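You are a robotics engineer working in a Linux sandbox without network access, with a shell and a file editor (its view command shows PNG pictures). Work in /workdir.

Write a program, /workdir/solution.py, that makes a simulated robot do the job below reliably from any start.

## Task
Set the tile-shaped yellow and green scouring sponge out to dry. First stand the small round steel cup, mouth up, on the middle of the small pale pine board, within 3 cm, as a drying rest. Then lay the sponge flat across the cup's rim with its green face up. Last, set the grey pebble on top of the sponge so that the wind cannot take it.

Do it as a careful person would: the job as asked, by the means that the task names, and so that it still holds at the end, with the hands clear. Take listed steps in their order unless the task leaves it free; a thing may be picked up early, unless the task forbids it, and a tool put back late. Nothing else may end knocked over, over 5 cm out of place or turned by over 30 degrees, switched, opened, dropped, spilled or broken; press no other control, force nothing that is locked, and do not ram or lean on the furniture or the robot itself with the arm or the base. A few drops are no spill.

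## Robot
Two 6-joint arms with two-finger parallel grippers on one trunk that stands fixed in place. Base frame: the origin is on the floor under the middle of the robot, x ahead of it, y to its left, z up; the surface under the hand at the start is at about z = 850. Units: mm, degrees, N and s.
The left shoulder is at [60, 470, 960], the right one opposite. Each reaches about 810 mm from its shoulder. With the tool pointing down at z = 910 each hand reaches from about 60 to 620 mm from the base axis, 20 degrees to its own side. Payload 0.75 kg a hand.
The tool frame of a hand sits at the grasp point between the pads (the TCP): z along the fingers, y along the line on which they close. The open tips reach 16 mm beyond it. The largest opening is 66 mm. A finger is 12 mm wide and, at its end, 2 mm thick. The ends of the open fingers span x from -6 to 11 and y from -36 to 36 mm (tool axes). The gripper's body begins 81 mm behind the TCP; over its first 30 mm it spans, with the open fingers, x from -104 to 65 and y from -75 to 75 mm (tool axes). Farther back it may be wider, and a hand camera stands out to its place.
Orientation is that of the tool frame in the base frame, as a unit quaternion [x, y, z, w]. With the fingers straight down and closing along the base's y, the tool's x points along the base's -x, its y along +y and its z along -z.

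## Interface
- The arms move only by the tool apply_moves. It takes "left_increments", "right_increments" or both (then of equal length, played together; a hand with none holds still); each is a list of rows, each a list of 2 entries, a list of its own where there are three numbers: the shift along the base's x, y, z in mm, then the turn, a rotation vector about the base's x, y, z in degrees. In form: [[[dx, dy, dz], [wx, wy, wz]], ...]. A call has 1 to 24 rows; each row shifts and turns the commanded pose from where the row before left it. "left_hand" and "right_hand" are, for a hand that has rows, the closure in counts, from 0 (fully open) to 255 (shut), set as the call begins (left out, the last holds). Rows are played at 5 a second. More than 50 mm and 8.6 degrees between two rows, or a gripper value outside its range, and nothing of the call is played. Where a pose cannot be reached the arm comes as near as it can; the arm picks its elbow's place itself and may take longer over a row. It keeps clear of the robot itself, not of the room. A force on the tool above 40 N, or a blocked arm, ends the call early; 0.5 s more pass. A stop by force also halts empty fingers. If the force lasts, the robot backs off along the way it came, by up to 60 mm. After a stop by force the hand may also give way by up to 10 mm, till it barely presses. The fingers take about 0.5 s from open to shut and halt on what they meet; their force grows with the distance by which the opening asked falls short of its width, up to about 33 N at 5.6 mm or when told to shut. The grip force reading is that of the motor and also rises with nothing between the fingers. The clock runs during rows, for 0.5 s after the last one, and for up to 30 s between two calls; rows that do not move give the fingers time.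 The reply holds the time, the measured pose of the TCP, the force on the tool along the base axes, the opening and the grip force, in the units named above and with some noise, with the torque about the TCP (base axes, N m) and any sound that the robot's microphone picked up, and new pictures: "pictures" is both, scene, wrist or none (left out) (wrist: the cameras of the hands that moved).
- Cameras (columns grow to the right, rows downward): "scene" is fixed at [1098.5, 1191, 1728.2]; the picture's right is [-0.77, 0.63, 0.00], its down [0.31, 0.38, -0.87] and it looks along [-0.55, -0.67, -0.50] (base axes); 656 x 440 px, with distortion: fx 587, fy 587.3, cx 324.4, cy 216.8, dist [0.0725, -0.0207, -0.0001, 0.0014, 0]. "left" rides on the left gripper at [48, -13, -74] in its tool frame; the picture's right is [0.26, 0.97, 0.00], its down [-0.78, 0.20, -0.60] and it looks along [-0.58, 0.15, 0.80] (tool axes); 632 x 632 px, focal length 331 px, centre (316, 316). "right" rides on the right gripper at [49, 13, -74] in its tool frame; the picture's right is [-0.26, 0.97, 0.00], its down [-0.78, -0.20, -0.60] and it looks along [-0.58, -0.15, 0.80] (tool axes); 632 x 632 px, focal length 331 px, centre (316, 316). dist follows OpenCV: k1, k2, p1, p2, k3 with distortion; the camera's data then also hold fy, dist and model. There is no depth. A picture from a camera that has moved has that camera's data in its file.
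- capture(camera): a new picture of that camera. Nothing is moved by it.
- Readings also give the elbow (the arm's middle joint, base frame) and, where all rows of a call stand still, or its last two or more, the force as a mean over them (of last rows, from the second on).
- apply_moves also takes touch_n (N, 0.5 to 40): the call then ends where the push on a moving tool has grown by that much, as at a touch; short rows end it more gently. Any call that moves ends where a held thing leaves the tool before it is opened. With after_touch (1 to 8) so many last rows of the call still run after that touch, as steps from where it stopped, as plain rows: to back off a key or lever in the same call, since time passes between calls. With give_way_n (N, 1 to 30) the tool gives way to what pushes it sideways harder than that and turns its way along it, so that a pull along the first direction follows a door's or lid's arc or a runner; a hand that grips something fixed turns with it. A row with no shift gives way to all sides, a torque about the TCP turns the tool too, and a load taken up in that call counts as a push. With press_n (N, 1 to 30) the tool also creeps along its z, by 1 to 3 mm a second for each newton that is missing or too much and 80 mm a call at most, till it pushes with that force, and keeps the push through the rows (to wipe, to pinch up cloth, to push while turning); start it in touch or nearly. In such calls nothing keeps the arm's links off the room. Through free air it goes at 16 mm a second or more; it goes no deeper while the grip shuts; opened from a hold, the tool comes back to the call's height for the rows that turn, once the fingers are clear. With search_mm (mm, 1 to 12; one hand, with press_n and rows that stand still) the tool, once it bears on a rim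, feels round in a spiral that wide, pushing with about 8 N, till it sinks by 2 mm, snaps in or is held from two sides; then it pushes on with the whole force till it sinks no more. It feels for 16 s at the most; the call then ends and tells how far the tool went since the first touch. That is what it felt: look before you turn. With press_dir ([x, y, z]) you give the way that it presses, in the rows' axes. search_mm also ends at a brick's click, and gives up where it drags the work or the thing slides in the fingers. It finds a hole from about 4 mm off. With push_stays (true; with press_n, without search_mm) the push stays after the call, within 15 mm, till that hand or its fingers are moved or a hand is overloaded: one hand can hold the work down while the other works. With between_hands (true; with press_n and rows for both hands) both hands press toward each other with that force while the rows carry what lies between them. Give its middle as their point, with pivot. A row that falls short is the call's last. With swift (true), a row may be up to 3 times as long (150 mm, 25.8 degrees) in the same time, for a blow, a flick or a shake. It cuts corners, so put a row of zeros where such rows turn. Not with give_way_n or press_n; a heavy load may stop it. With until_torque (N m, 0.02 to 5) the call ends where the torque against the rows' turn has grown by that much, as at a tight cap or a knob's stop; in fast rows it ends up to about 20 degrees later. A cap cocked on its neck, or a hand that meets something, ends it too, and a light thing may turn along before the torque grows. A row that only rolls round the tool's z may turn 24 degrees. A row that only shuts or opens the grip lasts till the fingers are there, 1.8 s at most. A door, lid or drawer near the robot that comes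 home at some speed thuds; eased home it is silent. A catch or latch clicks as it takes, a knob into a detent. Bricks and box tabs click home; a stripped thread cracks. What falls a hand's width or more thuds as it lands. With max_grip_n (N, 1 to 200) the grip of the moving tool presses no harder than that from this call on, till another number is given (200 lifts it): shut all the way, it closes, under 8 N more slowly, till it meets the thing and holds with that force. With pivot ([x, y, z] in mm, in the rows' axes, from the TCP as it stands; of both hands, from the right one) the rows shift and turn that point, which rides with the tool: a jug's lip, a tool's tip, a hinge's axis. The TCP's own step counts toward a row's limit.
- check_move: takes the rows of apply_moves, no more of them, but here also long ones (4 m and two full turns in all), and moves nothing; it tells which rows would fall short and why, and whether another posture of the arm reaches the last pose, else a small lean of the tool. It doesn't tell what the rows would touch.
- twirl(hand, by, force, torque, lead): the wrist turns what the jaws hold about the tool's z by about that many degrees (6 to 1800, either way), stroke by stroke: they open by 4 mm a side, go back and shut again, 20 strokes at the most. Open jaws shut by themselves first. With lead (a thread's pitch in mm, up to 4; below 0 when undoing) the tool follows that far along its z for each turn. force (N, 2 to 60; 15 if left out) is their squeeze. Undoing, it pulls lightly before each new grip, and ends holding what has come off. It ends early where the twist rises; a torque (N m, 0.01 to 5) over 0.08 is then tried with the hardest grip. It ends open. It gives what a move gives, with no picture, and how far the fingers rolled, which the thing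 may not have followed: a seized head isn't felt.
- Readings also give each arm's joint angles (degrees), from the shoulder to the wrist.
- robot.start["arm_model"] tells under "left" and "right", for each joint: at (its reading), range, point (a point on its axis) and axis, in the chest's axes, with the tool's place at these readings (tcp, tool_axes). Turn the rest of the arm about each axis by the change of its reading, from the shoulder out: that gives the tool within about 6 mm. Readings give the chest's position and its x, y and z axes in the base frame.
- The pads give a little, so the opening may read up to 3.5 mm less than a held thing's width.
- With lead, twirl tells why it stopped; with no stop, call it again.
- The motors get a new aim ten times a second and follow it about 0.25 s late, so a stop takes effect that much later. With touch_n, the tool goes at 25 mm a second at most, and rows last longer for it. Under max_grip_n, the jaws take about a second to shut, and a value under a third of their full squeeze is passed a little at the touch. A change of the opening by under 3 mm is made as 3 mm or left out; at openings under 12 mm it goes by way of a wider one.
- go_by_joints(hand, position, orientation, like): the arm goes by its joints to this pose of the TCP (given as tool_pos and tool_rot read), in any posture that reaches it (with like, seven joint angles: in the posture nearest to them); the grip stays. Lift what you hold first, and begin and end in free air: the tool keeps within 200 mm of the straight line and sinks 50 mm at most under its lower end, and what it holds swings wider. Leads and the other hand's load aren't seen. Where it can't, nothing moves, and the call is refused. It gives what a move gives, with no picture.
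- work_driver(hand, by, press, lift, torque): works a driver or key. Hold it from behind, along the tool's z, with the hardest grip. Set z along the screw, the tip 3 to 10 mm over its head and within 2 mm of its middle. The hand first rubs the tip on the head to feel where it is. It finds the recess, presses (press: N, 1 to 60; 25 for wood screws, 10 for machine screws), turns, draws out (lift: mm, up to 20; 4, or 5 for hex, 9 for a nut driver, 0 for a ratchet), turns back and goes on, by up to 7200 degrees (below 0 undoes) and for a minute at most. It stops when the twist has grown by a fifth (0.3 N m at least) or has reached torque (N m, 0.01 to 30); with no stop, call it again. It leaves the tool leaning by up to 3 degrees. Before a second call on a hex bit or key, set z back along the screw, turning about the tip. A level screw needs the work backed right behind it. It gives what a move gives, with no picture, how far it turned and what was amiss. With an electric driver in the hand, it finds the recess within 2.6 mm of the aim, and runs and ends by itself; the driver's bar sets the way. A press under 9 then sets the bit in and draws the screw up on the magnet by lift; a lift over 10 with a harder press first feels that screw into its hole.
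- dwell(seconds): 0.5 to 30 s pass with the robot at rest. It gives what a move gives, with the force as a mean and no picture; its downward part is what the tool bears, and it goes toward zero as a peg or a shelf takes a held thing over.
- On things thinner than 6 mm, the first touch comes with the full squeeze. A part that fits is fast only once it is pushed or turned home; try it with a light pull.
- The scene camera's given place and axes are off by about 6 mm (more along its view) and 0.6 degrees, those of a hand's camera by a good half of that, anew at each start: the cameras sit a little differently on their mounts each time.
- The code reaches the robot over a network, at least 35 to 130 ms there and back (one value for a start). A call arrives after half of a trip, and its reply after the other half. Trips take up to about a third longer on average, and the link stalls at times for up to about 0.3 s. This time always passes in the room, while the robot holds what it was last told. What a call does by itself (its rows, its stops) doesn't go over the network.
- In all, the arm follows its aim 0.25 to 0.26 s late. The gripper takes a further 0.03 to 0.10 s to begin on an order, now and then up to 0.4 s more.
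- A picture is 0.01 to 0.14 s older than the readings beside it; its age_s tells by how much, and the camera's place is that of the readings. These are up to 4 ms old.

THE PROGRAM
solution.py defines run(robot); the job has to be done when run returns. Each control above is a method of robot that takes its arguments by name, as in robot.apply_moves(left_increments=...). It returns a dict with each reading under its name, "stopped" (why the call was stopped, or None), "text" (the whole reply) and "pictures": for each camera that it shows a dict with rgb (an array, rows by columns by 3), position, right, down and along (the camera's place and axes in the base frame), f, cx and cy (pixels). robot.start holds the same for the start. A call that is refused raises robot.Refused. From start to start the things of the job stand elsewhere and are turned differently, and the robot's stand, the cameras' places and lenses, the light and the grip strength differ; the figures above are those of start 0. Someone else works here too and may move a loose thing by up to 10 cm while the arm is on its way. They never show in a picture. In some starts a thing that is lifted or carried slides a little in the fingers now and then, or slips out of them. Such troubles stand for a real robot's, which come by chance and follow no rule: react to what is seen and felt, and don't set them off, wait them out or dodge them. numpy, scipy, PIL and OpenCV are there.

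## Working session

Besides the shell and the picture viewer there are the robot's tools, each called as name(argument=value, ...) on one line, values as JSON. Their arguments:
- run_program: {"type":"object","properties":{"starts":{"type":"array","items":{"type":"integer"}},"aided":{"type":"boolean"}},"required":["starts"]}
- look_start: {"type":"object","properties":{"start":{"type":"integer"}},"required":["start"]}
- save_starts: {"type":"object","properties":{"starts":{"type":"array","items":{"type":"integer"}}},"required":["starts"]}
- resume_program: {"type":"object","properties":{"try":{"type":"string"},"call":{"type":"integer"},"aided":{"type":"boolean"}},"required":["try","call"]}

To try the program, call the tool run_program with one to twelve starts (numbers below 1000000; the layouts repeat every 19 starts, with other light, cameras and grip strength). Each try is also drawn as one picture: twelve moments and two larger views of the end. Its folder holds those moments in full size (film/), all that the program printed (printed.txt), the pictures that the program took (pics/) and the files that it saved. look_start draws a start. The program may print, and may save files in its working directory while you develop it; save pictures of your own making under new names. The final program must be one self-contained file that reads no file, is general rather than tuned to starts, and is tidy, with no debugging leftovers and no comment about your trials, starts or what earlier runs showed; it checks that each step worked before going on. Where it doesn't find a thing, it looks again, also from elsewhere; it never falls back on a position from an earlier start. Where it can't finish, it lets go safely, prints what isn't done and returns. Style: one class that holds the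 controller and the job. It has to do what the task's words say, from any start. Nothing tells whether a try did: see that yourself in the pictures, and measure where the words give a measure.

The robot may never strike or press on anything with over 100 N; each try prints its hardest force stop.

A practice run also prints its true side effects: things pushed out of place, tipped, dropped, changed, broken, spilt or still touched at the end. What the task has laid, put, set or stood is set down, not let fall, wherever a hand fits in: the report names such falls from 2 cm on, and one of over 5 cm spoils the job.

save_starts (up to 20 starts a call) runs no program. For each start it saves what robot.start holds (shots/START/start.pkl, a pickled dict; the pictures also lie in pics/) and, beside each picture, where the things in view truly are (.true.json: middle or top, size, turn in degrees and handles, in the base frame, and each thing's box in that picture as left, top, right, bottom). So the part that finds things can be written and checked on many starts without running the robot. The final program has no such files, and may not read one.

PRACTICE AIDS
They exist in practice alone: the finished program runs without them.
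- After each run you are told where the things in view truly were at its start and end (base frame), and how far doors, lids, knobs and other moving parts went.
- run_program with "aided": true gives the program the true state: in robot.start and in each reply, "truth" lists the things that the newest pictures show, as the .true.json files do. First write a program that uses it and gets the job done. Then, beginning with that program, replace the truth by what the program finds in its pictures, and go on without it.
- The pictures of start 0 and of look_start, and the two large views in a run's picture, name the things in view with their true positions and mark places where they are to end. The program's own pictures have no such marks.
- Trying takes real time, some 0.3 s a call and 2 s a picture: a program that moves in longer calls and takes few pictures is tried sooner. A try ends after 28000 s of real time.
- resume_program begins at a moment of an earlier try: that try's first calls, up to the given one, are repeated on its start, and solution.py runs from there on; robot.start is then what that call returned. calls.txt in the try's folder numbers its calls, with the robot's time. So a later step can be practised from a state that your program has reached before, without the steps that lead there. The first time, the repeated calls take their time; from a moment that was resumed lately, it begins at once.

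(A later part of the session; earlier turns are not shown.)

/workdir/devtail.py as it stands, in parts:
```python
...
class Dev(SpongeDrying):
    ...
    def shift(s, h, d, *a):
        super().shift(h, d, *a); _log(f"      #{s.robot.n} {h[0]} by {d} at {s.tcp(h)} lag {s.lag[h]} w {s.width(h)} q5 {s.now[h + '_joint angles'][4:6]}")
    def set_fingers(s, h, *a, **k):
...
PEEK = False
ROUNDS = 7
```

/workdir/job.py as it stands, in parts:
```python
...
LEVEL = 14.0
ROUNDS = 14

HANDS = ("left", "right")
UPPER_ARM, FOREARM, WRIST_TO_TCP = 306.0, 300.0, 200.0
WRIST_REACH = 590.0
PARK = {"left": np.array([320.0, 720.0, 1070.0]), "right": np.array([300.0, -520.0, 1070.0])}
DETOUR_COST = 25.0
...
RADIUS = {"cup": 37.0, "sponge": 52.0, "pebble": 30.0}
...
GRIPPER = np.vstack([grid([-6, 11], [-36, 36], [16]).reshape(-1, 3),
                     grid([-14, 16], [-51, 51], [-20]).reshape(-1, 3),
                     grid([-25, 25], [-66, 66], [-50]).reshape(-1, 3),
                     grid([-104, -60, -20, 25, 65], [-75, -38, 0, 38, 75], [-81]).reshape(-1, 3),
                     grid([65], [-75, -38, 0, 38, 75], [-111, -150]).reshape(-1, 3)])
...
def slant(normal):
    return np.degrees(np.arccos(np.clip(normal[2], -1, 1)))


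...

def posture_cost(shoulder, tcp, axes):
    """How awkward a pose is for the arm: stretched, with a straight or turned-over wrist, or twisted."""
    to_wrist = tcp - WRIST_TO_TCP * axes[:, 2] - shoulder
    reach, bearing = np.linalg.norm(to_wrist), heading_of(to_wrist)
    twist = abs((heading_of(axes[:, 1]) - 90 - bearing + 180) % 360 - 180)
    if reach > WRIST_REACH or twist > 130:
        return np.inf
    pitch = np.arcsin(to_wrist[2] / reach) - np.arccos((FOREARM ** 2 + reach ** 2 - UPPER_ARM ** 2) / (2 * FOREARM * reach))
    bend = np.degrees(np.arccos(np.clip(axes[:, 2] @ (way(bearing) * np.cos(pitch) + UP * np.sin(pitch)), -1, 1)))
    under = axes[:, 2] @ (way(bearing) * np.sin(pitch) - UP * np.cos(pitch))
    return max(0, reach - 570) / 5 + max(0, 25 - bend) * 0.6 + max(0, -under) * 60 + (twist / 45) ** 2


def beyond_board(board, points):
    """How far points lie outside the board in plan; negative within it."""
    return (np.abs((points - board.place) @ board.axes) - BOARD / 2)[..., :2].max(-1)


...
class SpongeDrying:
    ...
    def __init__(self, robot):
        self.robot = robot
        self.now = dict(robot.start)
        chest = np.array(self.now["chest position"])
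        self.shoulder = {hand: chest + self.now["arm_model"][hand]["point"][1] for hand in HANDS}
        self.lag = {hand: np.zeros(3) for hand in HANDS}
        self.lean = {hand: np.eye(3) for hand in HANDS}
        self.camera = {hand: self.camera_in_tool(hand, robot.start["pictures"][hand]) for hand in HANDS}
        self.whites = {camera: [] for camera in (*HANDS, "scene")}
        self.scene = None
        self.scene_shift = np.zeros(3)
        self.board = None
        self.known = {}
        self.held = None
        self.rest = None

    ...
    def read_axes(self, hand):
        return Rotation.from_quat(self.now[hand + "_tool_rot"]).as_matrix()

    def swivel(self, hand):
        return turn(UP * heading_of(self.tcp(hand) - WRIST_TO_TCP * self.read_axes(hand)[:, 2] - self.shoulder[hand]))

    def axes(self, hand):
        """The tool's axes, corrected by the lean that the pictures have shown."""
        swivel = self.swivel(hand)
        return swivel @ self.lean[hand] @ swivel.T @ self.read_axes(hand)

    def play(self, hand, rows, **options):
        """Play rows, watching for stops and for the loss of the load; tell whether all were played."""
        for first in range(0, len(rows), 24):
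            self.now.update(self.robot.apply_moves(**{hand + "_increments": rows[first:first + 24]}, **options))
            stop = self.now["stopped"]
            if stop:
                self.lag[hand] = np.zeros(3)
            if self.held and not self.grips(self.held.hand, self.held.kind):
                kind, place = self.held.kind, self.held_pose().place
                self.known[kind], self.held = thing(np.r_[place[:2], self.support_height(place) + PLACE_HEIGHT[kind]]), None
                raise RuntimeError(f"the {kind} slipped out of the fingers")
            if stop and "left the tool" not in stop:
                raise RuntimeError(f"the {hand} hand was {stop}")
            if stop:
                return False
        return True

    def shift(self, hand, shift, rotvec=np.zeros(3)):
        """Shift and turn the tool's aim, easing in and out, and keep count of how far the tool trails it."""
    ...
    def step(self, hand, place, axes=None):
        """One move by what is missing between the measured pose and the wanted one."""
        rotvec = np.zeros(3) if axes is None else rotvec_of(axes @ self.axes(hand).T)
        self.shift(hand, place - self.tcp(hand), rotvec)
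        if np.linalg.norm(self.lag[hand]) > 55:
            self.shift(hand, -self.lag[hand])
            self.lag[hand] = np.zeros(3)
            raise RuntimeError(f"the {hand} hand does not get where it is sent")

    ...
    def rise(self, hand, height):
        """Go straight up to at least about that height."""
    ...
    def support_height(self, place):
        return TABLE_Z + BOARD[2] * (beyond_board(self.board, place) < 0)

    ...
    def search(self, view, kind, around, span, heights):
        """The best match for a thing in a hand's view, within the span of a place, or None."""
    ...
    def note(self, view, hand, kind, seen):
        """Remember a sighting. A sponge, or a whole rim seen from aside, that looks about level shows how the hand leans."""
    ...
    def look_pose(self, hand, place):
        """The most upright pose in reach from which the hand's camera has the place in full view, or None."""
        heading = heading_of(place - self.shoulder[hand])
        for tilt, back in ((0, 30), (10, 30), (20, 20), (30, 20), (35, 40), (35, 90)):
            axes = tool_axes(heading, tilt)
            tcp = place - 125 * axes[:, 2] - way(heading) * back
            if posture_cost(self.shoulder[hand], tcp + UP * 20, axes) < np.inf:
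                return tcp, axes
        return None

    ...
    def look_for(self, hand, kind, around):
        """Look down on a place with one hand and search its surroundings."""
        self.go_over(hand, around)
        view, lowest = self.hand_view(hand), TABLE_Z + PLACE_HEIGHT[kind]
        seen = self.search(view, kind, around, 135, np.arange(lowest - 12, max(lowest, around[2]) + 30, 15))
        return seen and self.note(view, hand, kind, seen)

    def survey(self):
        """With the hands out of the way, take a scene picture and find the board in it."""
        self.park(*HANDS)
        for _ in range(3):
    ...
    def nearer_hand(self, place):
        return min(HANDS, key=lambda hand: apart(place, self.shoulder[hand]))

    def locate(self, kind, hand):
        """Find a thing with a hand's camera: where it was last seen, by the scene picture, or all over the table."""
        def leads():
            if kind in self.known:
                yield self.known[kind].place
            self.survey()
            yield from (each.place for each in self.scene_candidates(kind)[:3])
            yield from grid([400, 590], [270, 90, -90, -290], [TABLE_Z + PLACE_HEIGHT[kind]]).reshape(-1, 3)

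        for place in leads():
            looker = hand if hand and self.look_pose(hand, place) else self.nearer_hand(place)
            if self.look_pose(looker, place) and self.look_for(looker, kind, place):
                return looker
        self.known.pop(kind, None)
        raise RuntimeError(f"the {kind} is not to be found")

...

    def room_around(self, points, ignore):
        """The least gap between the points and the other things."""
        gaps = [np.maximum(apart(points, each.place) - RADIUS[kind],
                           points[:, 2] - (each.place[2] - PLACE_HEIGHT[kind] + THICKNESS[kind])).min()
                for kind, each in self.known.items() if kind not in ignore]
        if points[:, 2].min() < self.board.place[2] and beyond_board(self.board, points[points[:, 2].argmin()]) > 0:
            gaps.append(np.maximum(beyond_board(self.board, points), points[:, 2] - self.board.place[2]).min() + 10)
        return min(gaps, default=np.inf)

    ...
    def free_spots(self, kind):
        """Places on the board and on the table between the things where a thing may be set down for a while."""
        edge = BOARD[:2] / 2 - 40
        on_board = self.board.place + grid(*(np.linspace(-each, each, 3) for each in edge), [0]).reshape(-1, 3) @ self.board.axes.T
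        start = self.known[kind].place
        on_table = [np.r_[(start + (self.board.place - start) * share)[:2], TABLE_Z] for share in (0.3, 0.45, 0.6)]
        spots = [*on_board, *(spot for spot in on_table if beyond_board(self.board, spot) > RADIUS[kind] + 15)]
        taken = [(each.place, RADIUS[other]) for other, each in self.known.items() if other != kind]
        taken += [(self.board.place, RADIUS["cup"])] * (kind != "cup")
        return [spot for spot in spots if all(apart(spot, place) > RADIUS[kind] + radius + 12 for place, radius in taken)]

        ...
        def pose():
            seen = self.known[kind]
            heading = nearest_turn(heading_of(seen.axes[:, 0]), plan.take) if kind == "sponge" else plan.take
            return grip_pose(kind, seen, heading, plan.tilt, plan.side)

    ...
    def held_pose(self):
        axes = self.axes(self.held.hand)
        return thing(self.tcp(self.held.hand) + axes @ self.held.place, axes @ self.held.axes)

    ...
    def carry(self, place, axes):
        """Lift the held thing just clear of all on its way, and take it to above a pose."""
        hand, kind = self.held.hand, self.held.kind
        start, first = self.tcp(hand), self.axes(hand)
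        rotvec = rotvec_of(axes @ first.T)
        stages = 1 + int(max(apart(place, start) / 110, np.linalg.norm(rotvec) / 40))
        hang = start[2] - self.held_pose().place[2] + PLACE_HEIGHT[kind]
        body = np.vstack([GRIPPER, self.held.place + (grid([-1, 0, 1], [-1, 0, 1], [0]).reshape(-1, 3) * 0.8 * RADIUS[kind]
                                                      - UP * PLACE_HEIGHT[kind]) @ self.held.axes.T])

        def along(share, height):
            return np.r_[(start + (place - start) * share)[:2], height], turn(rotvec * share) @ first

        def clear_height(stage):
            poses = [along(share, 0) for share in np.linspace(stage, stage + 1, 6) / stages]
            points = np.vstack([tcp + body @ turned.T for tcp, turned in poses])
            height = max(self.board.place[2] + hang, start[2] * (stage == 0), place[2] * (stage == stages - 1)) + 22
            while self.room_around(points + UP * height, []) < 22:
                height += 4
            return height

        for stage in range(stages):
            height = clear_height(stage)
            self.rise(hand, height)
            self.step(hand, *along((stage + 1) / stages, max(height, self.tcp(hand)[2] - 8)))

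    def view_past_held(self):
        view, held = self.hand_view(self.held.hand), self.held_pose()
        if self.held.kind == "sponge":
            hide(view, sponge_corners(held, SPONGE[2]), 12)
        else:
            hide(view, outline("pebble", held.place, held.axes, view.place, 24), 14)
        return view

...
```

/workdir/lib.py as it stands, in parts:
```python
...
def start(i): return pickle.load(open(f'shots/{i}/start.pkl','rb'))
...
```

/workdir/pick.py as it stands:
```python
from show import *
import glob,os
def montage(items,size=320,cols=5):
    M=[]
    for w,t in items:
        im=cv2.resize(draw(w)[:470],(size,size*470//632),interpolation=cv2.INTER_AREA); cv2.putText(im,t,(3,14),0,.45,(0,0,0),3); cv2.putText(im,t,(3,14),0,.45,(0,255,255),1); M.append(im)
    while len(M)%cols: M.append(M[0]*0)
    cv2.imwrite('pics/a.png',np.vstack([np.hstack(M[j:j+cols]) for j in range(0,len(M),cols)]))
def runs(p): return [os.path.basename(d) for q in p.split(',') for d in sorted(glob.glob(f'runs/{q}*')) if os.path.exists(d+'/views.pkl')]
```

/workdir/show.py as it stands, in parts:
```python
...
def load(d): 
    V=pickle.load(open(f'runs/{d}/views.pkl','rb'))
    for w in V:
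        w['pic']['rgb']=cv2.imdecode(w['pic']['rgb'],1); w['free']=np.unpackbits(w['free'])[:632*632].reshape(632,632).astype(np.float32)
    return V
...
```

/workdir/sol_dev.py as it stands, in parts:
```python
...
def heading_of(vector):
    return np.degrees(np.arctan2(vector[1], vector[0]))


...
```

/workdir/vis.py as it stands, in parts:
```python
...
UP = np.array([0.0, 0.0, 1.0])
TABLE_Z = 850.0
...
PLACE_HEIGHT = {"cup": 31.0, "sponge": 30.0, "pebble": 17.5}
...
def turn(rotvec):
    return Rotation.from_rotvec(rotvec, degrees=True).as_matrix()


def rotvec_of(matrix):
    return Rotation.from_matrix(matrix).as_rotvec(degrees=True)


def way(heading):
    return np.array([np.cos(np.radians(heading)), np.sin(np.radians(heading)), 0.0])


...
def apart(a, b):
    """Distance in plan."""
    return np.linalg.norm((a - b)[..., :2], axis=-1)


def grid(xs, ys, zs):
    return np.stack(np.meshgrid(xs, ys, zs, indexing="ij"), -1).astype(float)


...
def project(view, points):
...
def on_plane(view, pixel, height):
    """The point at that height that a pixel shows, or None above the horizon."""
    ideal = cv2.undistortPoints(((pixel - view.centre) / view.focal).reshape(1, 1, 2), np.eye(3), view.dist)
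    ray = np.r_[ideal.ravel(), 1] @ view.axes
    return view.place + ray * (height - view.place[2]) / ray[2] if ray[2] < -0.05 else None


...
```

resume_program(try="016_start110", call=121, aided=true)

```text
start 110: the program ran to its end; ended at 535 s after 211 calls; force stops 0; side effects: none; picture: runs/020_start110/film.png
truly, at the start (base frame, mm): pastry ring middle [579.0, 121.0, 865.0], turned 48.0 degrees; pine board middle [448.0, -82.0, 857.0], turned 85.0 degrees; scouring sponge middle [577.0, -297.0, 865.0]; cloth weight middle [460.0, 176.0, 867.0], turned -84.0 degrees
truly, at the end (base frame, mm): pastry ring middle [447.0, -73.0, 880.0], turned 20.0 degrees; pine board middle [448.0, -82.0, 857.0], turned 85.0 degrees; scouring sponge middle [447.0, -72.0, 911.0]; cloth weight middle [457.0, 223.0, 867.0], turned -99.0 degrees
0 t=174 w48.6 yaw-84 | dz-0 w48.6 F20 | dz-1 w48.6 F20 | dz1 w47.5 F18 | dz0 w47.5 F18 | dz1 w47.5 F18
-7 t=199 w48.3 yaw-85 | dz-1 w48.3 F19 | dz-1 w48.3 F20 | dz-1 w48.3 F21 | dz-0 w48.3 F20 | dz-1 w48.3 F20
0 t=228 w47.9 yaw-85 | dz-1 w47.9 F20 | dz1 w46.7 F17 | dz2 w46.0 F16 | dz2 w45.2 F19 | dz3 w45.2 F19
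-7 t=263 w49.0 yaw-83 | dz-2 w49.0 F20 | dz-1 w49.0 F20 | dz-1 w49.0 F19 | dz-1 w49.0 F20 | dz-2 w49.0 F20
0 t=293 w48.3 yaw-81 | dz-1 w48.3 F20 | dz-1 w48.3 F20 | dz-0 w48.3 F20 | dz-1 w48.3 F20 | dz-0 w48.3 F20
-7 t=319 w48.6 yaw-82 | dz-1 w48.6 F20 | dz-0 w48.6 F20 | dz-0 w48.6 F20 | dz-0 w48.6 F21 | dz-1 w48.6 F20
0 t=347 w47.9 yaw-89 | dz-1 w47.9 F20 | dz-0 w47.9 F20 | dz-0 w47.9 F20 | dz0 w47.5 F20 | dz-0 w47.5 F19
-7 t=376 w48.3 yaw-88 | dz-1 w48.3 F20 | dz-1 w48.3 F20 | dz-1 w48.3 F20 | dz-1 w48.3 F20 | dz-2 w48.3 F21
0 t=405 w48.3 yaw-88 | dz-32 w49.4 F0 | dz-34 w0.0 F16 row 1
-7 t=419 w47.9 yaw-92 | dz-1 w47.9 F20 | dz0 w47.9 F20 | dz0 w46.0 F20 | dz0 w46.0 F20 | dz-0 w46.0 F20
0 t=448 w48.3 yaw-97 | dz-0 w48.3 F20 | dz-0 w47.9 F20 | dz-1 w47.9 F20 | dz-0 w47.9 F20 | dz-1 w47.9 F19
-7 t=471 w47.5 yaw-93 | dz-1 w47.5 F20 | dz-1 w47.5 F20 | dz-1 w47.5 F20 | dz-0 w47.5 F20 | dz-1 w47.5 F20
0 t=500 w48.3 yaw-93 | dz-0 w48.3 F20 | dz-0 w48.3 F19 | dz-1 w48.3 F20 | dz-1 w48.3 F20 | dz-0 w48.3 F20
-7 t=528 w47.9 yaw-92 | dz-1 w47.9 F20 | dz-38 w0.0 F15 row 7
```

```bash
cd /workdir && for r in 110 107 111; do echo == $r; awk '/fingers [lr].* F (1[0-9]|2[0-9])/{f=1} f{print} /TROUBLE/{f=0} /fingers [lr].* F 0/{f=0}' runs/016_start$r/log.txt | awk -v r=$r 'BEGIN{p=0} /fingers/{p=($4>44&&$4<51)||($4<10&&r==107)||($4>30&&$4<40)} p' | sed -e "s/array//g; s/'//g; s/ q5.*//; s/^ *//; s/the commanded.*//" | cut -c1-130 | head -42; done
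```

```text
== 110
#123 fingers left 48.6 F 19.9
TEXT 0]] | stopped in row 5 (left hand): the held thing left the tool; 
#154 fingers left 48.3 F 19.7
#155 l by [ 0.   0.  51.3] at [460.4 191.2 906.6] lag [ 1.2 -2.8 13.6] w 48.3
TEXT 0]] | stopped in row 8 (left hand): the held thing left the tool; 
#188 fingers left 49.4 F 19.7
#189 l by [ 0.   0.  52.7] at [449.5 167.2 906.8] lag [ 1.8 -1.3  8.4] w 49.4
TEXT 0]] | stopped in row 7 (left hand): the held thing left the tool; 
#227 fingers left 36.5 F 20.1
TEXT 0]] | stopped in row 10 (left hand): the held thing left the tool; 
#258 fingers left 46.0 F 19.5
#259 l by [  0.    0.  117.1] at [435.8  87.1 963.9] lag [ 1.9 -1.  12.1] w 46.0
#260 l by [ 1.  -1.3  4.8] at [436.1  86.7 967.4] lag [ 2.6 -1.9 13.5] w 46.0
TEXT 0]] | heard: thud | stopped in row 4 (left hand): the held thing left the tool; 
== 107
#23 fingers left 8.5 F 26.6
#23 tie True [ 1.9 -1.7  0. ]
TEXT 0]] | stopped in row 5 (left hand): the held thing left the tool; 
#48 fingers left 5.4 F 26.9
#48 tie True [-1.4 -1.3  0. ]
#49 l by [ 0.   0.  59.2] at [500.3 134.6 907.1] lag [ 2.  -0.2 18.3] w 3.4
#50 l by [0.9 0.8 6.3] at [500.7 136.  914. ] lag [ 2.5 -0.8 17.6] w 3.4
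#51 l by [ -7.4 -93.1  -0.6] at [493.1  43.6 932. ] lag [ 2.7 -1.4 -1. ] w 3.4
#52 l by [ -7.7 -93.1  -8. ] at [486.8 -49.5 922.1] lag [ 1.3 -1.5  0.9] w 3.2
#53 l by [ -1.4  -0.  -13.8] at [488.2 -48.8 906.6] lag [-1.6 -2.2  2.6] w 3.2
#54 l by [-2.8 -0.7 -6.9] at [486.  -48.7 898.3] lag [-2.2 -3.1  4. ] w 3.2
#55 l by [-0.6 -0.8 -4. ] at [485.4 -49.4 896.3] lag [-2.2 -3.2  2. ] w 3.2
#56 l by [-0.  -0.1 -4. ] at [485.1 -49.6 894.9] lag [-2.  -3.1 -0.6] w 3.2
#57 l by [ 0.3  0.1 -4. ] at [485.5 -50.  893.6] lag [-2.1 -2.7 -3.3] w 3.0
#58 l by [-0.1  0.5 -4. ] at [485.6 -50.2 893.3] lag [-2.4 -2.  -7. ] w 3.0
#59 l by [-0.2  0.7 -4. ] at [485.5 -50.2 892.2] lag [-2.5 -1.4 -9.9] w 3.0
#60 l by [0.  0.  6.6] at [484.5 -49.1 892.5] lag [-1.5 -2.5 -3.6] w 3.0
#60 lowered, over goal [-0.9  0.4  1.1]
#61 fingers left 30.1 F 0.0
#88 fingers right 2.6 F 26.9
#88 tie True [  0.5 -15.9   0. ]
#89 r by [ 0.  0. 41.] at [479.2 -29.1 904.1] lag [ 2.8  5.  21.1] w 1.4
#90 r by [3.8 3.  9.1] at [482.9 -25.3 921. ] lag [ 2.9  4.2 13.4] w 1.4
#91 r by [ 86.4 -66.3  -7.8] at [570.7 -89.1 926.7] lag [ 1.5  1.7 -0.1] w 1.4
#92 r by [ -1.4  -2.5 -16. ] at [570.8 -91.6 911.4] lag [-0.   1.7 -0.8] w 1.4
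#93 r by [-1.5  0.  -9.1] at [570.1 -93.1 902.2] lag [-0.9  3.2 -0.6] w 1.4
#94 r by [-0.8  1.5 -4.9] at [569.3 -91.7 898.9] lag [-0.9  3.3 -2.3] w 1.4
#95 r by [-0.   0.1 -4. ] at [569.  -91.  896.7] lag [-0.7  2.8 -4.1] w 1.4
#96 r by [ 0.3 -0.6 -4. ] at [568.7 -90.8 895.4] lag [-0.1  2.  -6.8] w 1.6
#97 r by [ 0.6 -0.8 -4. ] at [569.2 -90.  895. ] lag [ -0.    0.4 -10.4] w 1.6
#98 r by [0.  0.  6.3] at [568.3 -90.5 895.5] lag [ 0.9  0.9 -4.6] w 1.6
#98 lowered, over goal [-1.   1.1  4.3]
#168 fingers left 48.2 F 26.5
#169 l by [ 0.   0.  63.2] at [388.5 259.5 915.4] lag [ 2.2 -2.8  0.4] w 48.2
#170 l by [ 24.2 -43.6  -4.4] at [412.6 213.7 922.6] lag [  2.3  -0.6 -11.1] w 47.8
#171 l by [ 21.8 -40.6  -8. ] at [434.  174.8 913.1] lag [ 2.7 -2.3 -9.6] w 47.8
#172 l by [ 22.2 -44.5  -2.1] at [457.  130.6 910.5] lag [ 1.9 -2.7 -9.1] w 47.8
#173 l by [ 20.9 -43.1   0.5] at [481.1  88.8 909.9] lag [-1.3 -4.  -8. ] w 47.8
#174 l by [ -3.2  -1.3 -16.1] at [476.6  86.8 883.2] lag [-0.  -3.3  2.6] w 47.8
#175 l by [ 1.3  0.7 -4.1] at [477.2  87.3 874.7] lag [ 0.7 -3.1  6.9] w 47.8
#176 l by [ 0.7  0.2 -5. ] at [477.6  87.  874.7] lag [ 0.9 -2.6  2. ] w 47.8
#177 l by [ 0.3  0.5 -4. ] at [478.2  86.6 874.4] lag [ 0.6 -1.7 -1.7] w 47.8
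== 111
#50 fingers left 30.3 F 0.1
#124 fingers right 47.5 F 22.4
#125 r by [ 0.   0.  48.6] at [321.5 196.6 886.2] lag [-7.9  8.8 34. ] w 47.5
#126 r by [-6.1  3.8 22. ] at [317.9 200.3 909.3] lag [-10.4   8.9  32.9] w 47.5
TEXT 001, 1.0]] | stops so far: 1, the hardest at 40 N | stopped in row 4 (right hand): the force on the tool passed its limit at 
#127 TROUBLE RuntimeError: the right hand was stopped in row 4 (right hand): the force on the tool passed its limit at 40 N (the r
#207 fingers right 48.0 F 22.3
TEXT 1, -0.0001, 1.0]] | stops so far: 2, the hardest at 40 N | stopped in row 6 (right hand): the held thing left the tool; 
#242 fingers right 47.8 F 22.6
#243 r by [ 0.   0.  44.8] at [319.7 189.8 874.6] lag [-5.2  7.7 44. ] w 47.8
#244 r by [-3.7  6.  32. ] at [319.4 198.8 922.4] lag [-8.6  4.7 28.1] w 47.8
TEXT 0]] | stops so far: 3, the hardest at 40 N | stopped in row 4 (right hand): the force on the tool passed its limit at 40 N (t
#245 TROUBLE RuntimeError: the right hand was stopped in row 4 (right hand): the force on the tool passed its limit at 40 N (the r
```

```bash
cd /workdir && awk '/PLAN.*pebble/{f=1} f' runs/016_start111/log.txt | sed -e "s/array//g; s/'//g; s/^ *//" | cut -c1-165 | sed -n '1,4p;22,60p'; grep -n "PLAN\|STEPS\|TROUBLE" runs/016_start107/log.txt | tail -9 | sed -e "s/array//g; s/'//g" | cut -c1-200; tail -22 runs/016_start107/log.txt | grep -v "^      #" | cut -c1-150
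```

```text
#102 t=152.7 PLAN {cost: 12.1, kind: pebble, hand: left, tilt: 40, side: 0, take: 40.0, put: -45.8, spot: None}
#103 l by [ -22.2 -499.7  -59.1] at [ 295.8  225.4 1011.1] lag [-1.  -3.9 -3.4] w 66.0 q5 [1.9, 75.3]
#104 l by [  2.9  -2.9 -18.6] at [297.6 221.2 993.7] lag [ 0.1 -2.6 -4.6] w 66.0 q5 [4.5, 75.1]
#105 search pebble [326.9 192.3 864.7] sc 0.99 slant 0.0 yaw 63 -true [-0.1 -1.7 -2.8]
#121 r by [-0.   0.5 -7.1] at [321.6 197.3 874.1] lag [-2.   3.4  1.4] w 66.0 q5 [-7.7, 33.4]
#122 r by [ 1.2  1.1 -4. ] at [322.6 196.8 867.2] lag [-1.8  5.   4.3] w 66.0 q5 [-8.3, 33.1]
#122 lowered, over goal [-0.2 -1.6 -1.8]
#124 fingers right 47.5 F 22.4
#125 r by [ 0.   0.  48.6] at [321.5 196.6 886.2] lag [-7.9  8.8 34. ] w 47.5 q5 [-7.8, 39.8]
#126 r by [-6.1  3.8 22. ] at [317.9 200.3 909.3] lag [-10.4   8.9  32.9] w 47.5 q5 [-7.8, 44.2]
TEXT 001, 1.0]] | stops so far: 1, the hardest at 40 N | stopped in row 4 (right hand): the force on the tool passed its limit at 40 N (the readings are from after t
#127 TROUBLE RuntimeError: the right hand was stopped in row 4 (right hand): the force on the tool passed its limit at 40 N (the readings are from after the stop); t
#128 r by [ 0.  0. 34.] at [322.2 196.2 942.3] lag [ 0.8 -2.   3.4] w 47.5 q5 [-7.1, 48.5]
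#129 r by [-0.1  0.9 -8. ] at [320.5 197.7 915. ] lag [ 2.4 -2.6 22.7] w 47.5 q5 [-6.0, 42.8]
#130 r by [  1.6  -0.6 -29.5] at [320.9 195.3 881.4] lag [ 3.7 -0.8 26.8] w 46.5 q5 [-7.0, 34.6]
#131 r by [  1.2   1.8 -14.4] at [323.1 197.2 880.1] lag [ 2.7 -0.9 13.8] w 46.5 q5 [-7.6, 32.2]
#132 r by [ -1.   -0.1 -10.2] at [324.  196.3 879.6] lag [ 0.8 -0.1  4.1] w 46.5 q5 [-8.1, 32.4]
#133 r by [-1.9  0.8 -5.5] at [322.8 196.6 877.1] lag [0.1 0.4 1.1] w 46.5 q5 [-7.4, 33.9]
#134 r by [-0.7  0.5 -4.4] at [322.  198.2 873.6] lag [ 0.3 -0.7  0.2] w 46.5 q5 [-8.4, 33.3]
#135 r by [ 0.1 -1.1 -4. ] at [320.5 198.6 872.2] lag [ 1.9 -2.2 -2.4] w 46.5 q5 [-7.1, 33.2]
#136 r by [ 1.6 -1.5 -4. ] at [322.7 197.7 870.6] lag [ 1.3 -2.8 -4.8] w 46.5 q5 [-8.3, 33.1]
#137 r by [-0.6 -0.6 -4. ] at [322.5 198.  868.2] lag [ 0.9 -3.7 -6.4] w 46.5 q5 [-7.7, 32.2]
#138 r by [-0.4 -0.9 -4. ] at [322.6 198.3 868.1] lag [  0.5  -4.9 -10.3] w 46.5 q5 [-7.6, 31.9]
#139 r by [-0.5 -1.2 -4. ] at [322.6 198.3 868.1] lag [ -0.   -6.1 -14.3] w 46.5 q5 [-7.6, 31.9]
#140 r by [0.  0.  7.9] at [322.3 197.7 868.1] lag [ 0.3 -5.5 -6.4] w 46.5 q5 [-7.4, 32.2]
#140 lowered, over goal [0.2 0.6 0.8]
#141 fingers right 66.0 F 0.1
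#142 r by [ 0.   0.  63.4] at [321.7 191.4 891.6] lag [ 2.4  0.2 33.8] w 66.0 q5 [-6.1, 42.9]
#143 r by [ 2.1  5.7 21.8] at [324.6 199.6 948.3] lag [ 1.6 -2.3 -1.1] w 66.0 q5 [-5.4, 49.7]
#144 fingers right 66.0 F 0.1
TEXT 0]] | stops so far: 1, the hardest at 40 N
#145 r by [ 0.   0.  58.1] at [324.2 200.2 980.2] lag [ 2.  -2.7 25.2] w 66.0 q5 [-4.9, 60.4]
TEXT 0]] | stops so far: 1, the hardest at 40 N
#146 r by [ 0.4 -0.4 13.2] at [323.9 199.4 981.8] lag [ 2.7 -2.3 36.8] w 66.0 q5 [-4.7, 62.1]
TEXT 0]] | stops so far: 1, the hardest at 40 N
#147 r by [ 0.7  0.4 11.6] at [323.6 198.9 981.4] lag [ 3.7 -1.4 48.8] w 66.0 q5 [-4.7, 62.5]
TEXT 0]] | stops so far: 1, the hardest at 40 N
#148 r by [ 1.   0.9 12. ] at [323.3 198.4 980.9] lag [ 5.   0.  61.3] w 66.0 q5 [-4.7, 62.7]
TEXT 0]] | stops so far: 2, the hardest at 40 N | stopped in row 4 (right hand): the force on the tool passed its limit at 40 N (the readings are from after the stop
TEXT 0]] | stops so far: 2, the hardest at 40 N
#150 r by [ 0.   0.  91.2] at [316.6 192.4 992.3] lag [ 1.5  2.1 -2. ] w 66.0 q5 [-5.0, 63.0]
#151 r by [ 170.3 -259.1   50.2] at [ 488.6  -65.2 1032.6] lag [-0.2  0.6  7.9] w 66.0 q5 [0.0, 81.7]
#152 follow sponge [532.1 -16.2 924. ] sc 1.00 slant 1.7 yaw 42 -true [ 4.9  5.8 -2. ]
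220:#190 STEPS 2 board [ 594.1 -108.7  865. ] {cup: ([ 588., -107.,  895.]), sponge: ([ 585., -101.,  923.]), pebble: ([478.,  81., 868.])} shift [ -0.9 -11.2   0. ] cup-board [-7.1  4.9 28.4]
222:#190 t=283.4 PLAN {cost: 7.9, kind: pebble, hand: right, tilt: 40, side: 0, take: 65.0, put: 35.1, spot: None}
225:#192 t=290.7 PLAN {cost: 6.2, kind: pebble, hand: right, tilt: 35, side: 0, take: 45.3, put: 35.1, spot: None}
244:#209 TROUBLE RuntimeError: the pebble slipped out of the fingers
250:#215 STEPS 2 board [ 594.1 -108.7  865. ] {cup: ([ 588., -107.,  895.]), sponge: ([ 585., -101.,  923.]), pebble: ([496., 103., 868.])} shift [ -0.9 -11.2   0. ] cup-board [-7.1  4.9 28.4]
252:#215 t=319.4 PLAN {cost: 14.2, kind: pebble, hand: right, tilt: 45, side: 0, take: 35.0, put: 35.1, spot: None}
256:#218 t=327.9 PLAN None
257:#218 TROUBLE RuntimeError: no hand can carry the pebble
262:#223 STEPS 2 board [ 594.1 -108.7  865. ] {cup: ([ 588., -107.,  895.]), sponge: ([ 585., -102.,  923.]), pebble: ([497., 103., 868.])} shift [ -0.9 -11.2   0. ] cup-board [-7.1  4.9 28.4]
   TEXT 0]] | stopped in row 10 (right hand): the held thing left the tool; the commanded pose is now the measured one
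#209 TROUBLE RuntimeError: the pebble slipped out of the fingers
#211 follow sponge [ 584.7 -101.4  922.9] sc 0.99 slant 2.5 yaw 36 -true [ 0.2  0.4 -3.1]
#214 fingers right 65.9 F 0.0
#215 STEPS 2 board [ 594.1 -108.7  865. ] {'cup': array([ 588., -107.,  895.]), 'sponge': array([ 585., -101.,  923.]), 'pebble': array([496., 103., 8
   TRUE cup-board [-10.    2.   30.5] sponge-cup [-3.5  3.2 30.5] pebble-sponge [-82.5 205.8 -57.5]
#215 t=319.4 PLAN {'cost': 14.2, 'kind': 'pebble', 'hand': 'right', 'tilt': 45, 'side': 0, 'take': 35.0, 'put': 35.1, 'spot': None}
#218 search pebble [525.  117.8 845.7] sc 0.96 slant 0.3 yaw 102 -true [ 23.   13.8 -22.8]
#218 t=327.9 PLAN None
#218 TROUBLE RuntimeError: no hand can carry the pebble
#220 follow sponge [ 584.6 -101.8  923. ] sc 1.00 slant 2.9 yaw 36 -true [ 0.1 -0.  -3. ]
#223 STEPS 2 board [ 594.1 -108.7  865. ] {'cup': array([ 588., -107.,  895.]), 'sponge': array([ 585., -102.,  923.]), 'pebble': array([497., 103., 8
   TRUE cup-board [-10.    2.   30.5] sponge-cup [-3.5  3.2 30.5] pebble-sponge [-82.5 205.8 -57.5]
END t 336.5 calls 223
```

```bash
cd /workdir && python3 - <<'E'
from pick import *
it=[]
for r,ns in (('016_start110',(200,260)),('016_start107',(218,218))):
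    for w in load(r):
        if ns[0]<=w['n']<=ns[1] and any(k=='pebble' for _,k,_,_ in w['fits']):
            t=w['truth']['cloth weight']; f=[f for _,k,f,_ in w['fits'] if k=='pebble' and f]
            it.append((w,f"{r[9:]} #{w['n']} yaw {t['yaw']%180:.0f} tilt {t['tilt']} est {heading_of(f[0]['axes'][:,0])%180:.0f} {f[0]['score']:.2f}"))
montage(it,390,4)
E
```

```text
(no output)
```

View /workdir/pics/a.png

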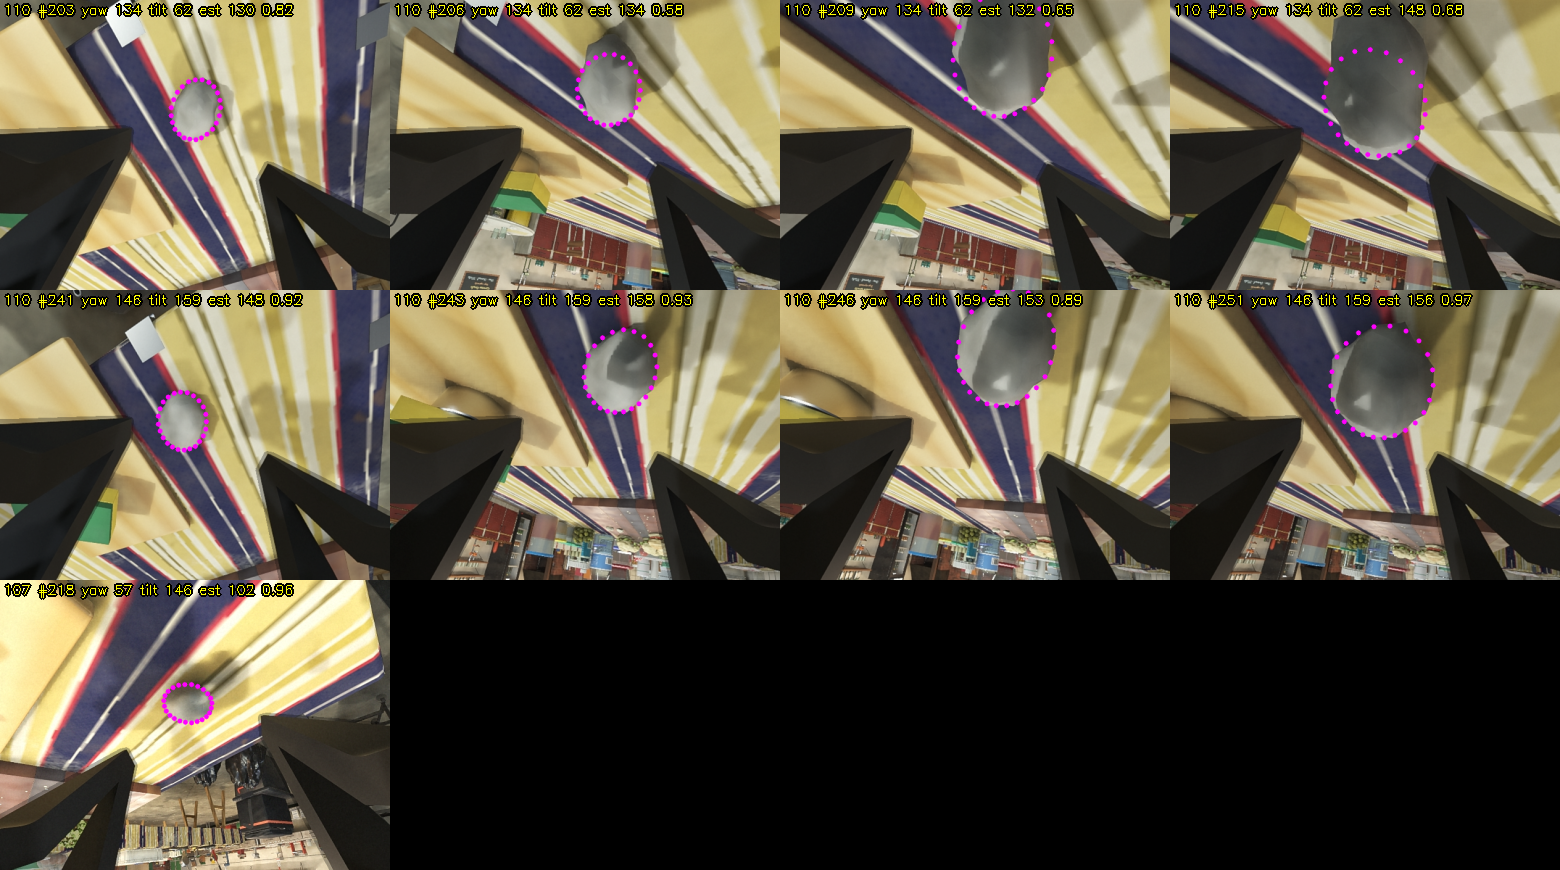

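```bash
cd /workdir && cp job.py job_v2.py && cat t7.py && python3 - <<'E'
s=open('job.py').read()
def rep(a,b,n=1):
    global s
    assert s.count(a)==n,(s.count(a),a)
    s=s.replace(a,b)
rep("ROUNDS = 14","ROUNDS = 20")
rep("WRIST_REACH = 590.0\n","WRIST_REACH, EASY_REACH = 590.0, 555.0\n")
a=s.index("def posture_cost"); b=s.index("def beyond_board")
s=s[:a]+s[b:]
rep('''        self.lean = {''','''        self.easy_reach = {hand: EASY_REACH for hand in HANDS}
        self.lean = {''')
rep('''    def swivel(self, hand):
        return turn(UP * heading_of(self.tcp(hand) - WRIST_TO_TCP * self.read_axes(hand)[:, 2] - self.shoulder[hand]))
''','''    def to_wrist(self, hand, tcp, axes):
        return tcp - WRIST_TO_TCP * axes[:, 2] - self.shoulder[hand]

    def swivel(self, hand):
        return turn(UP * heading_of(self.to_wrist(hand, self.tcp(hand), self.read_axes(hand))))
''')
rep('''            if stop and "left the tool" not in stop:
''','''            if stop and "left the tool" not in stop:
                self.easy_reach[hand] -= 20
''')
rep('''        """One move by what is missing between the measured pose and the wanted one."""
        rotvec = np.zeros(3) if axes is None else rotvec_of(axes @ self.axes(hand).T)
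        self.shift(hand, place - self.tcp(hand), rotvec)
''','''        """One move by what is missing between the measured pose and the wanted one, short of straightening the arm."""
        rotvec = np.zeros(3) if axes is None else rotvec_of(axes @ self.axes(hand).T)
        wrist = self.to_wrist(hand, place, turn(rotvec) @ self.read_axes(hand))
        too_far = max(0, np.linalg.norm(wrist) - WRIST_REACH - 4)
        self.shift(hand, place - way(heading_of(wrist)) * too_far - self.tcp(hand), rotvec)
''')
rep('''    def room_around(self, points, ignore):''','''    def posture_cost(self, hand, tcp, axes):
        """How awkward a pose is for the arm: stretched, with a straight or turned-over wrist, or twisted."""
        wrist = self.to_wrist(hand, tcp, axes)
        reach, bearing = np.linalg.norm(wrist), heading_of(wrist)
        twist = abs((heading_of(axes[:, 1]) - 90 - bearing + 180) % 360 - 180)
        if reach > WRIST_REACH or twist > 130:
            return np.inf
        pitch = np.arcsin(wrist[2] / reach) - np.arccos((FOREARM ** 2 + reach ** 2 - UPPER_ARM ** 2) / (2 * FOREARM * reach))
        bend = np.degrees(np.arccos(np.clip(axes[:, 2] @ (way(bearing) * np.cos(pitch) + UP * np.sin(pitch)), -1, 1)))
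        under = axes[:, 2] @ (way(bearing) * np.sin(pitch) - UP * np.cos(pitch))
        stretch = max(0, reach - self.easy_reach[hand])
        return (stretch / 7) ** 2 + max(0, 25 - bend) * 0.6 + max(0, -under) * 60 + (twist / 45) ** 2

    def room_around(self, points, ignore):''')
s=s.replace("posture_cost(self.shoulder[hand], ","self.posture_cost(hand, ")
rep('''        start = self.known[kind].place
        on_table = [np.r_[(start + (self.board.place - start) * share)[:2], TABLE_Z] for share in (0.3, 0.45, 0.6)]
''','''        on_table = grid([380, 440, 500], np.arange(-210, 211, 60), [TABLE_Z]).reshape(-1, 3)
''')
rep('''on the board and on the table between the things where''','''on the board, and on the table between the arms, where''')
a=s.index("        stages = 1 + int("); b=s.index("    def view_past_held")
s=s[:a]+'''        hang = start[2] - self.held_pose().place[2] + PLACE_HEIGHT[kind]
        underside = grid([-1, 0, 1], [-1, 0, 1], [0]).reshape(-1, 3) * 0.8 * RADIUS[kind] - UP * PLACE_HEIGHT[kind]
        body = np.vstack([GRIPPER, self.held.place + underside @ self.held.axes.T])

        def along(share, height):
            return np.r_[(start + (place - start) * share)[:2], height], turn(rotvec * share) @ first

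        def clear_height(share):
            height = max(self.board.place[2] + hang, start[2] * (share == 0), place[2] * (share == 1)) + 22
            tcp, turned = along(share, 0)
            while self.room_around(tcp + UP * height + body @ turned.T, []) < 22:
                height += 4
            return height

        shares = np.linspace(0, 1, 2 + int(max(apart(place, start) / 14, np.linalg.norm(rotvec) / 5)))
        heights = maximum_filter([clear_height(share) for share in shares], 3)
        done = 0
        while done < len(shares) - 1:
            height = heights[done:done + 2].max()
            done += np.cumprod(heights[done + 1:done + 10] < height + 5).sum()
            self.rise(hand, height)
            self.step(hand, *along(shares[done], max(height, self.tcp(hand)[2] - 8)))

'''+s[b:]
rep('''        seen = self.search(view, kind, around, 135, np.arange(lowest - 12, max(lowest, around[2]) + 30, 15))
        return seen and self.note(view, hand, kind, seen)
''','''        seen = self.search(view, kind, around, 135, np.arange(lowest - 12, max(lowest, around[2]) + 30, 15))
        if seen and kind == "pebble" and apart(seen.place, self.board.place) > 80:
            height = np.clip(seen.place[2], *(self.support_height(seen.place) + PLACE_HEIGHT[kind] + np.array([-9, 6])))
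            seen.place = on_plane(view, project(view, seen.place), height)
        return seen and self.note(view, hand, kind, seen)
''')
rep('''            looker = hand if hand and self.look_pose(hand, place) else self.nearer_hand(place)
''','''            pose = hand and self.look_pose(hand, place)
            looker = hand if pose and slant(-pose[1][:, 2]) < 25 else self.nearer_hand(place)
''')
open('job.py','w').write(s)
s=open('devtail.py').read()
s=s.replace('''q5 {s.now[h + '_joint angles'][4:6]}")''','''reach {np.linalg.norm(s.to_wrist(h, s.tcp(h), s.read_axes(h))):.0f} F {np.linalg.norm(s.now[h + '_wrist_force']):.0f}")''')
s=s.replace("ROUNDS = 7","ROUNDS = 12")
open('devtail.py','w').write(s)
E
cat vis.py job.py devtail.py > solution.py; time python3 t7.py
```

```text
from lib import *
import solution as S, time
from solution import *
class R: pass
for i in range(19):
    r=R(); r.start=start(i); j=SpongeDrying(r); T=truth(i); b=T['pine board']
    j.board=thing(np.r_[b['centre'][:2],865],turn(UP*(b['yaw']+90)))
    k=np.array(T['scouring sponge']['corners']); e=k[1]-k[0]
    if np.linalg.norm(e)<70: e=k[2]-k[1]
    j.known={'cup':thing(np.r_[T['pastry ring']['centre'][:2],881]),'sponge':thing(k.mean(0)+UP,turn(UP*heading_of(e))),'pebble':thing(T['cloth weight']['centre'],turn(UP*T['cloth weight']['yaw']))}
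    g=j.board.place; o=f'{i}'; t=time.time()
    for kind in STACK:
        for _ in range(3):
            p=j.plan(kind,g); o+=f" | {kind[0]} {p.hand[0]} t{p.tilt} {(p.take+180)%360-180:.0f}>{p.put:.0f} c{p.cost:.0f}"
            if p.spot is None: break
            o+=f' via {p.spot[:2].round()}'; j.known[kind]=thing(p.spot+UP*PLACE_HEIGHT[kind],turn(UP*p.put))
        g=g+UP*PLACE_HEIGHT[kind]; j.known[kind]=thing(g)
    print(o,round(time.time()-t,1))
0 | c l t35 -1>-64 c3 | s r t40 90>45 c4 | p l t40 -99>-44 c11 0.1
1 | c l t45 -2>-26 c9 | s r t30 -54>41 c5 | p l t45 -108>-46 c31 0.6
2 | c l t45 -54>-37 c8 | s r t30 83>42 c3 | p l t45 23>-57 c25 0.6
3 | c l t40 -54>-33 c7 | s r t25 12>43 c1 | p l t45 31>-53 c18 0.1
4 | c l t25 -28>-30 c1 | s r t30 -62>48 c4 | p l t35 22>-50 c6 0.1
5 | c l t30 -32>-58 c1 | s r t30 -10>49 c2 | p l t35 -52>-58 c7 0.1
6 | c l t40 3>-40 c5 | s l t40 -78>-40 c1 | p l t45 27>-40 c13 0.1
7 | c l t45 -51>-56 c7 | s r t30 -10>43 c2 | p r t35 75>43 c5 0.1
8 | c l t40 -53>-56 c5 | s r t30 -36>45 c4 | p r t45 69>25 c13 0.1
9 | c l t30 -25>-53 c1 | s r t30 24>55 c0 | p l t20 -72>-53 c1 0.1
10 | c l t40 -5>-68 c7 | s r t25 6>43 c1 | p l t45 -15>-48 c14 0.1
11 | c l t30 -25>-75 c1 | s r t30 5>48 c0 | p l t35 -89>-55 c8 0.1
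12 | c l t20 -35>-54 c26 via [380.  30.] | c r t30 57>14 c1 | s r t30 -23>34 c1 | p l t15 24>270 c34 via [380.  30.] | p r t35 90>34 c6 1.4
13 | c l t40 -49>-48 c4 | s r t30 25>44 c0 | p l t45 -24>-48 c15 0.1
14 | c l t20 -38>-54 c25 via [380.  30.] | c r t20 57>38 c0 | s r t30 63>38 c2 | p r t35 30>38 c11 0.7
15 | c l t35 -34>-75 c7 | s r t30 13>45 c0 | p l t45 -84>-55 c11 0.1
16 | c l t40 -44>-67 c5 | s r t30 99>43 c4 | p l t45 -127>-47 c16 0.1
17 | c l t45 -47>-25 c21 | s r t30 23>40 c5 | p l t15 -24>270 c34 via [380.  90.] | p r t40 90>40 c8 0.7
18 | c l t45 -31>-53 c6 | s r t30 -29>43 c3 | p l t45 16>-53 c19 0.1
real	0m6.149s
user	0m6.246s
sys	0m0.059s
```

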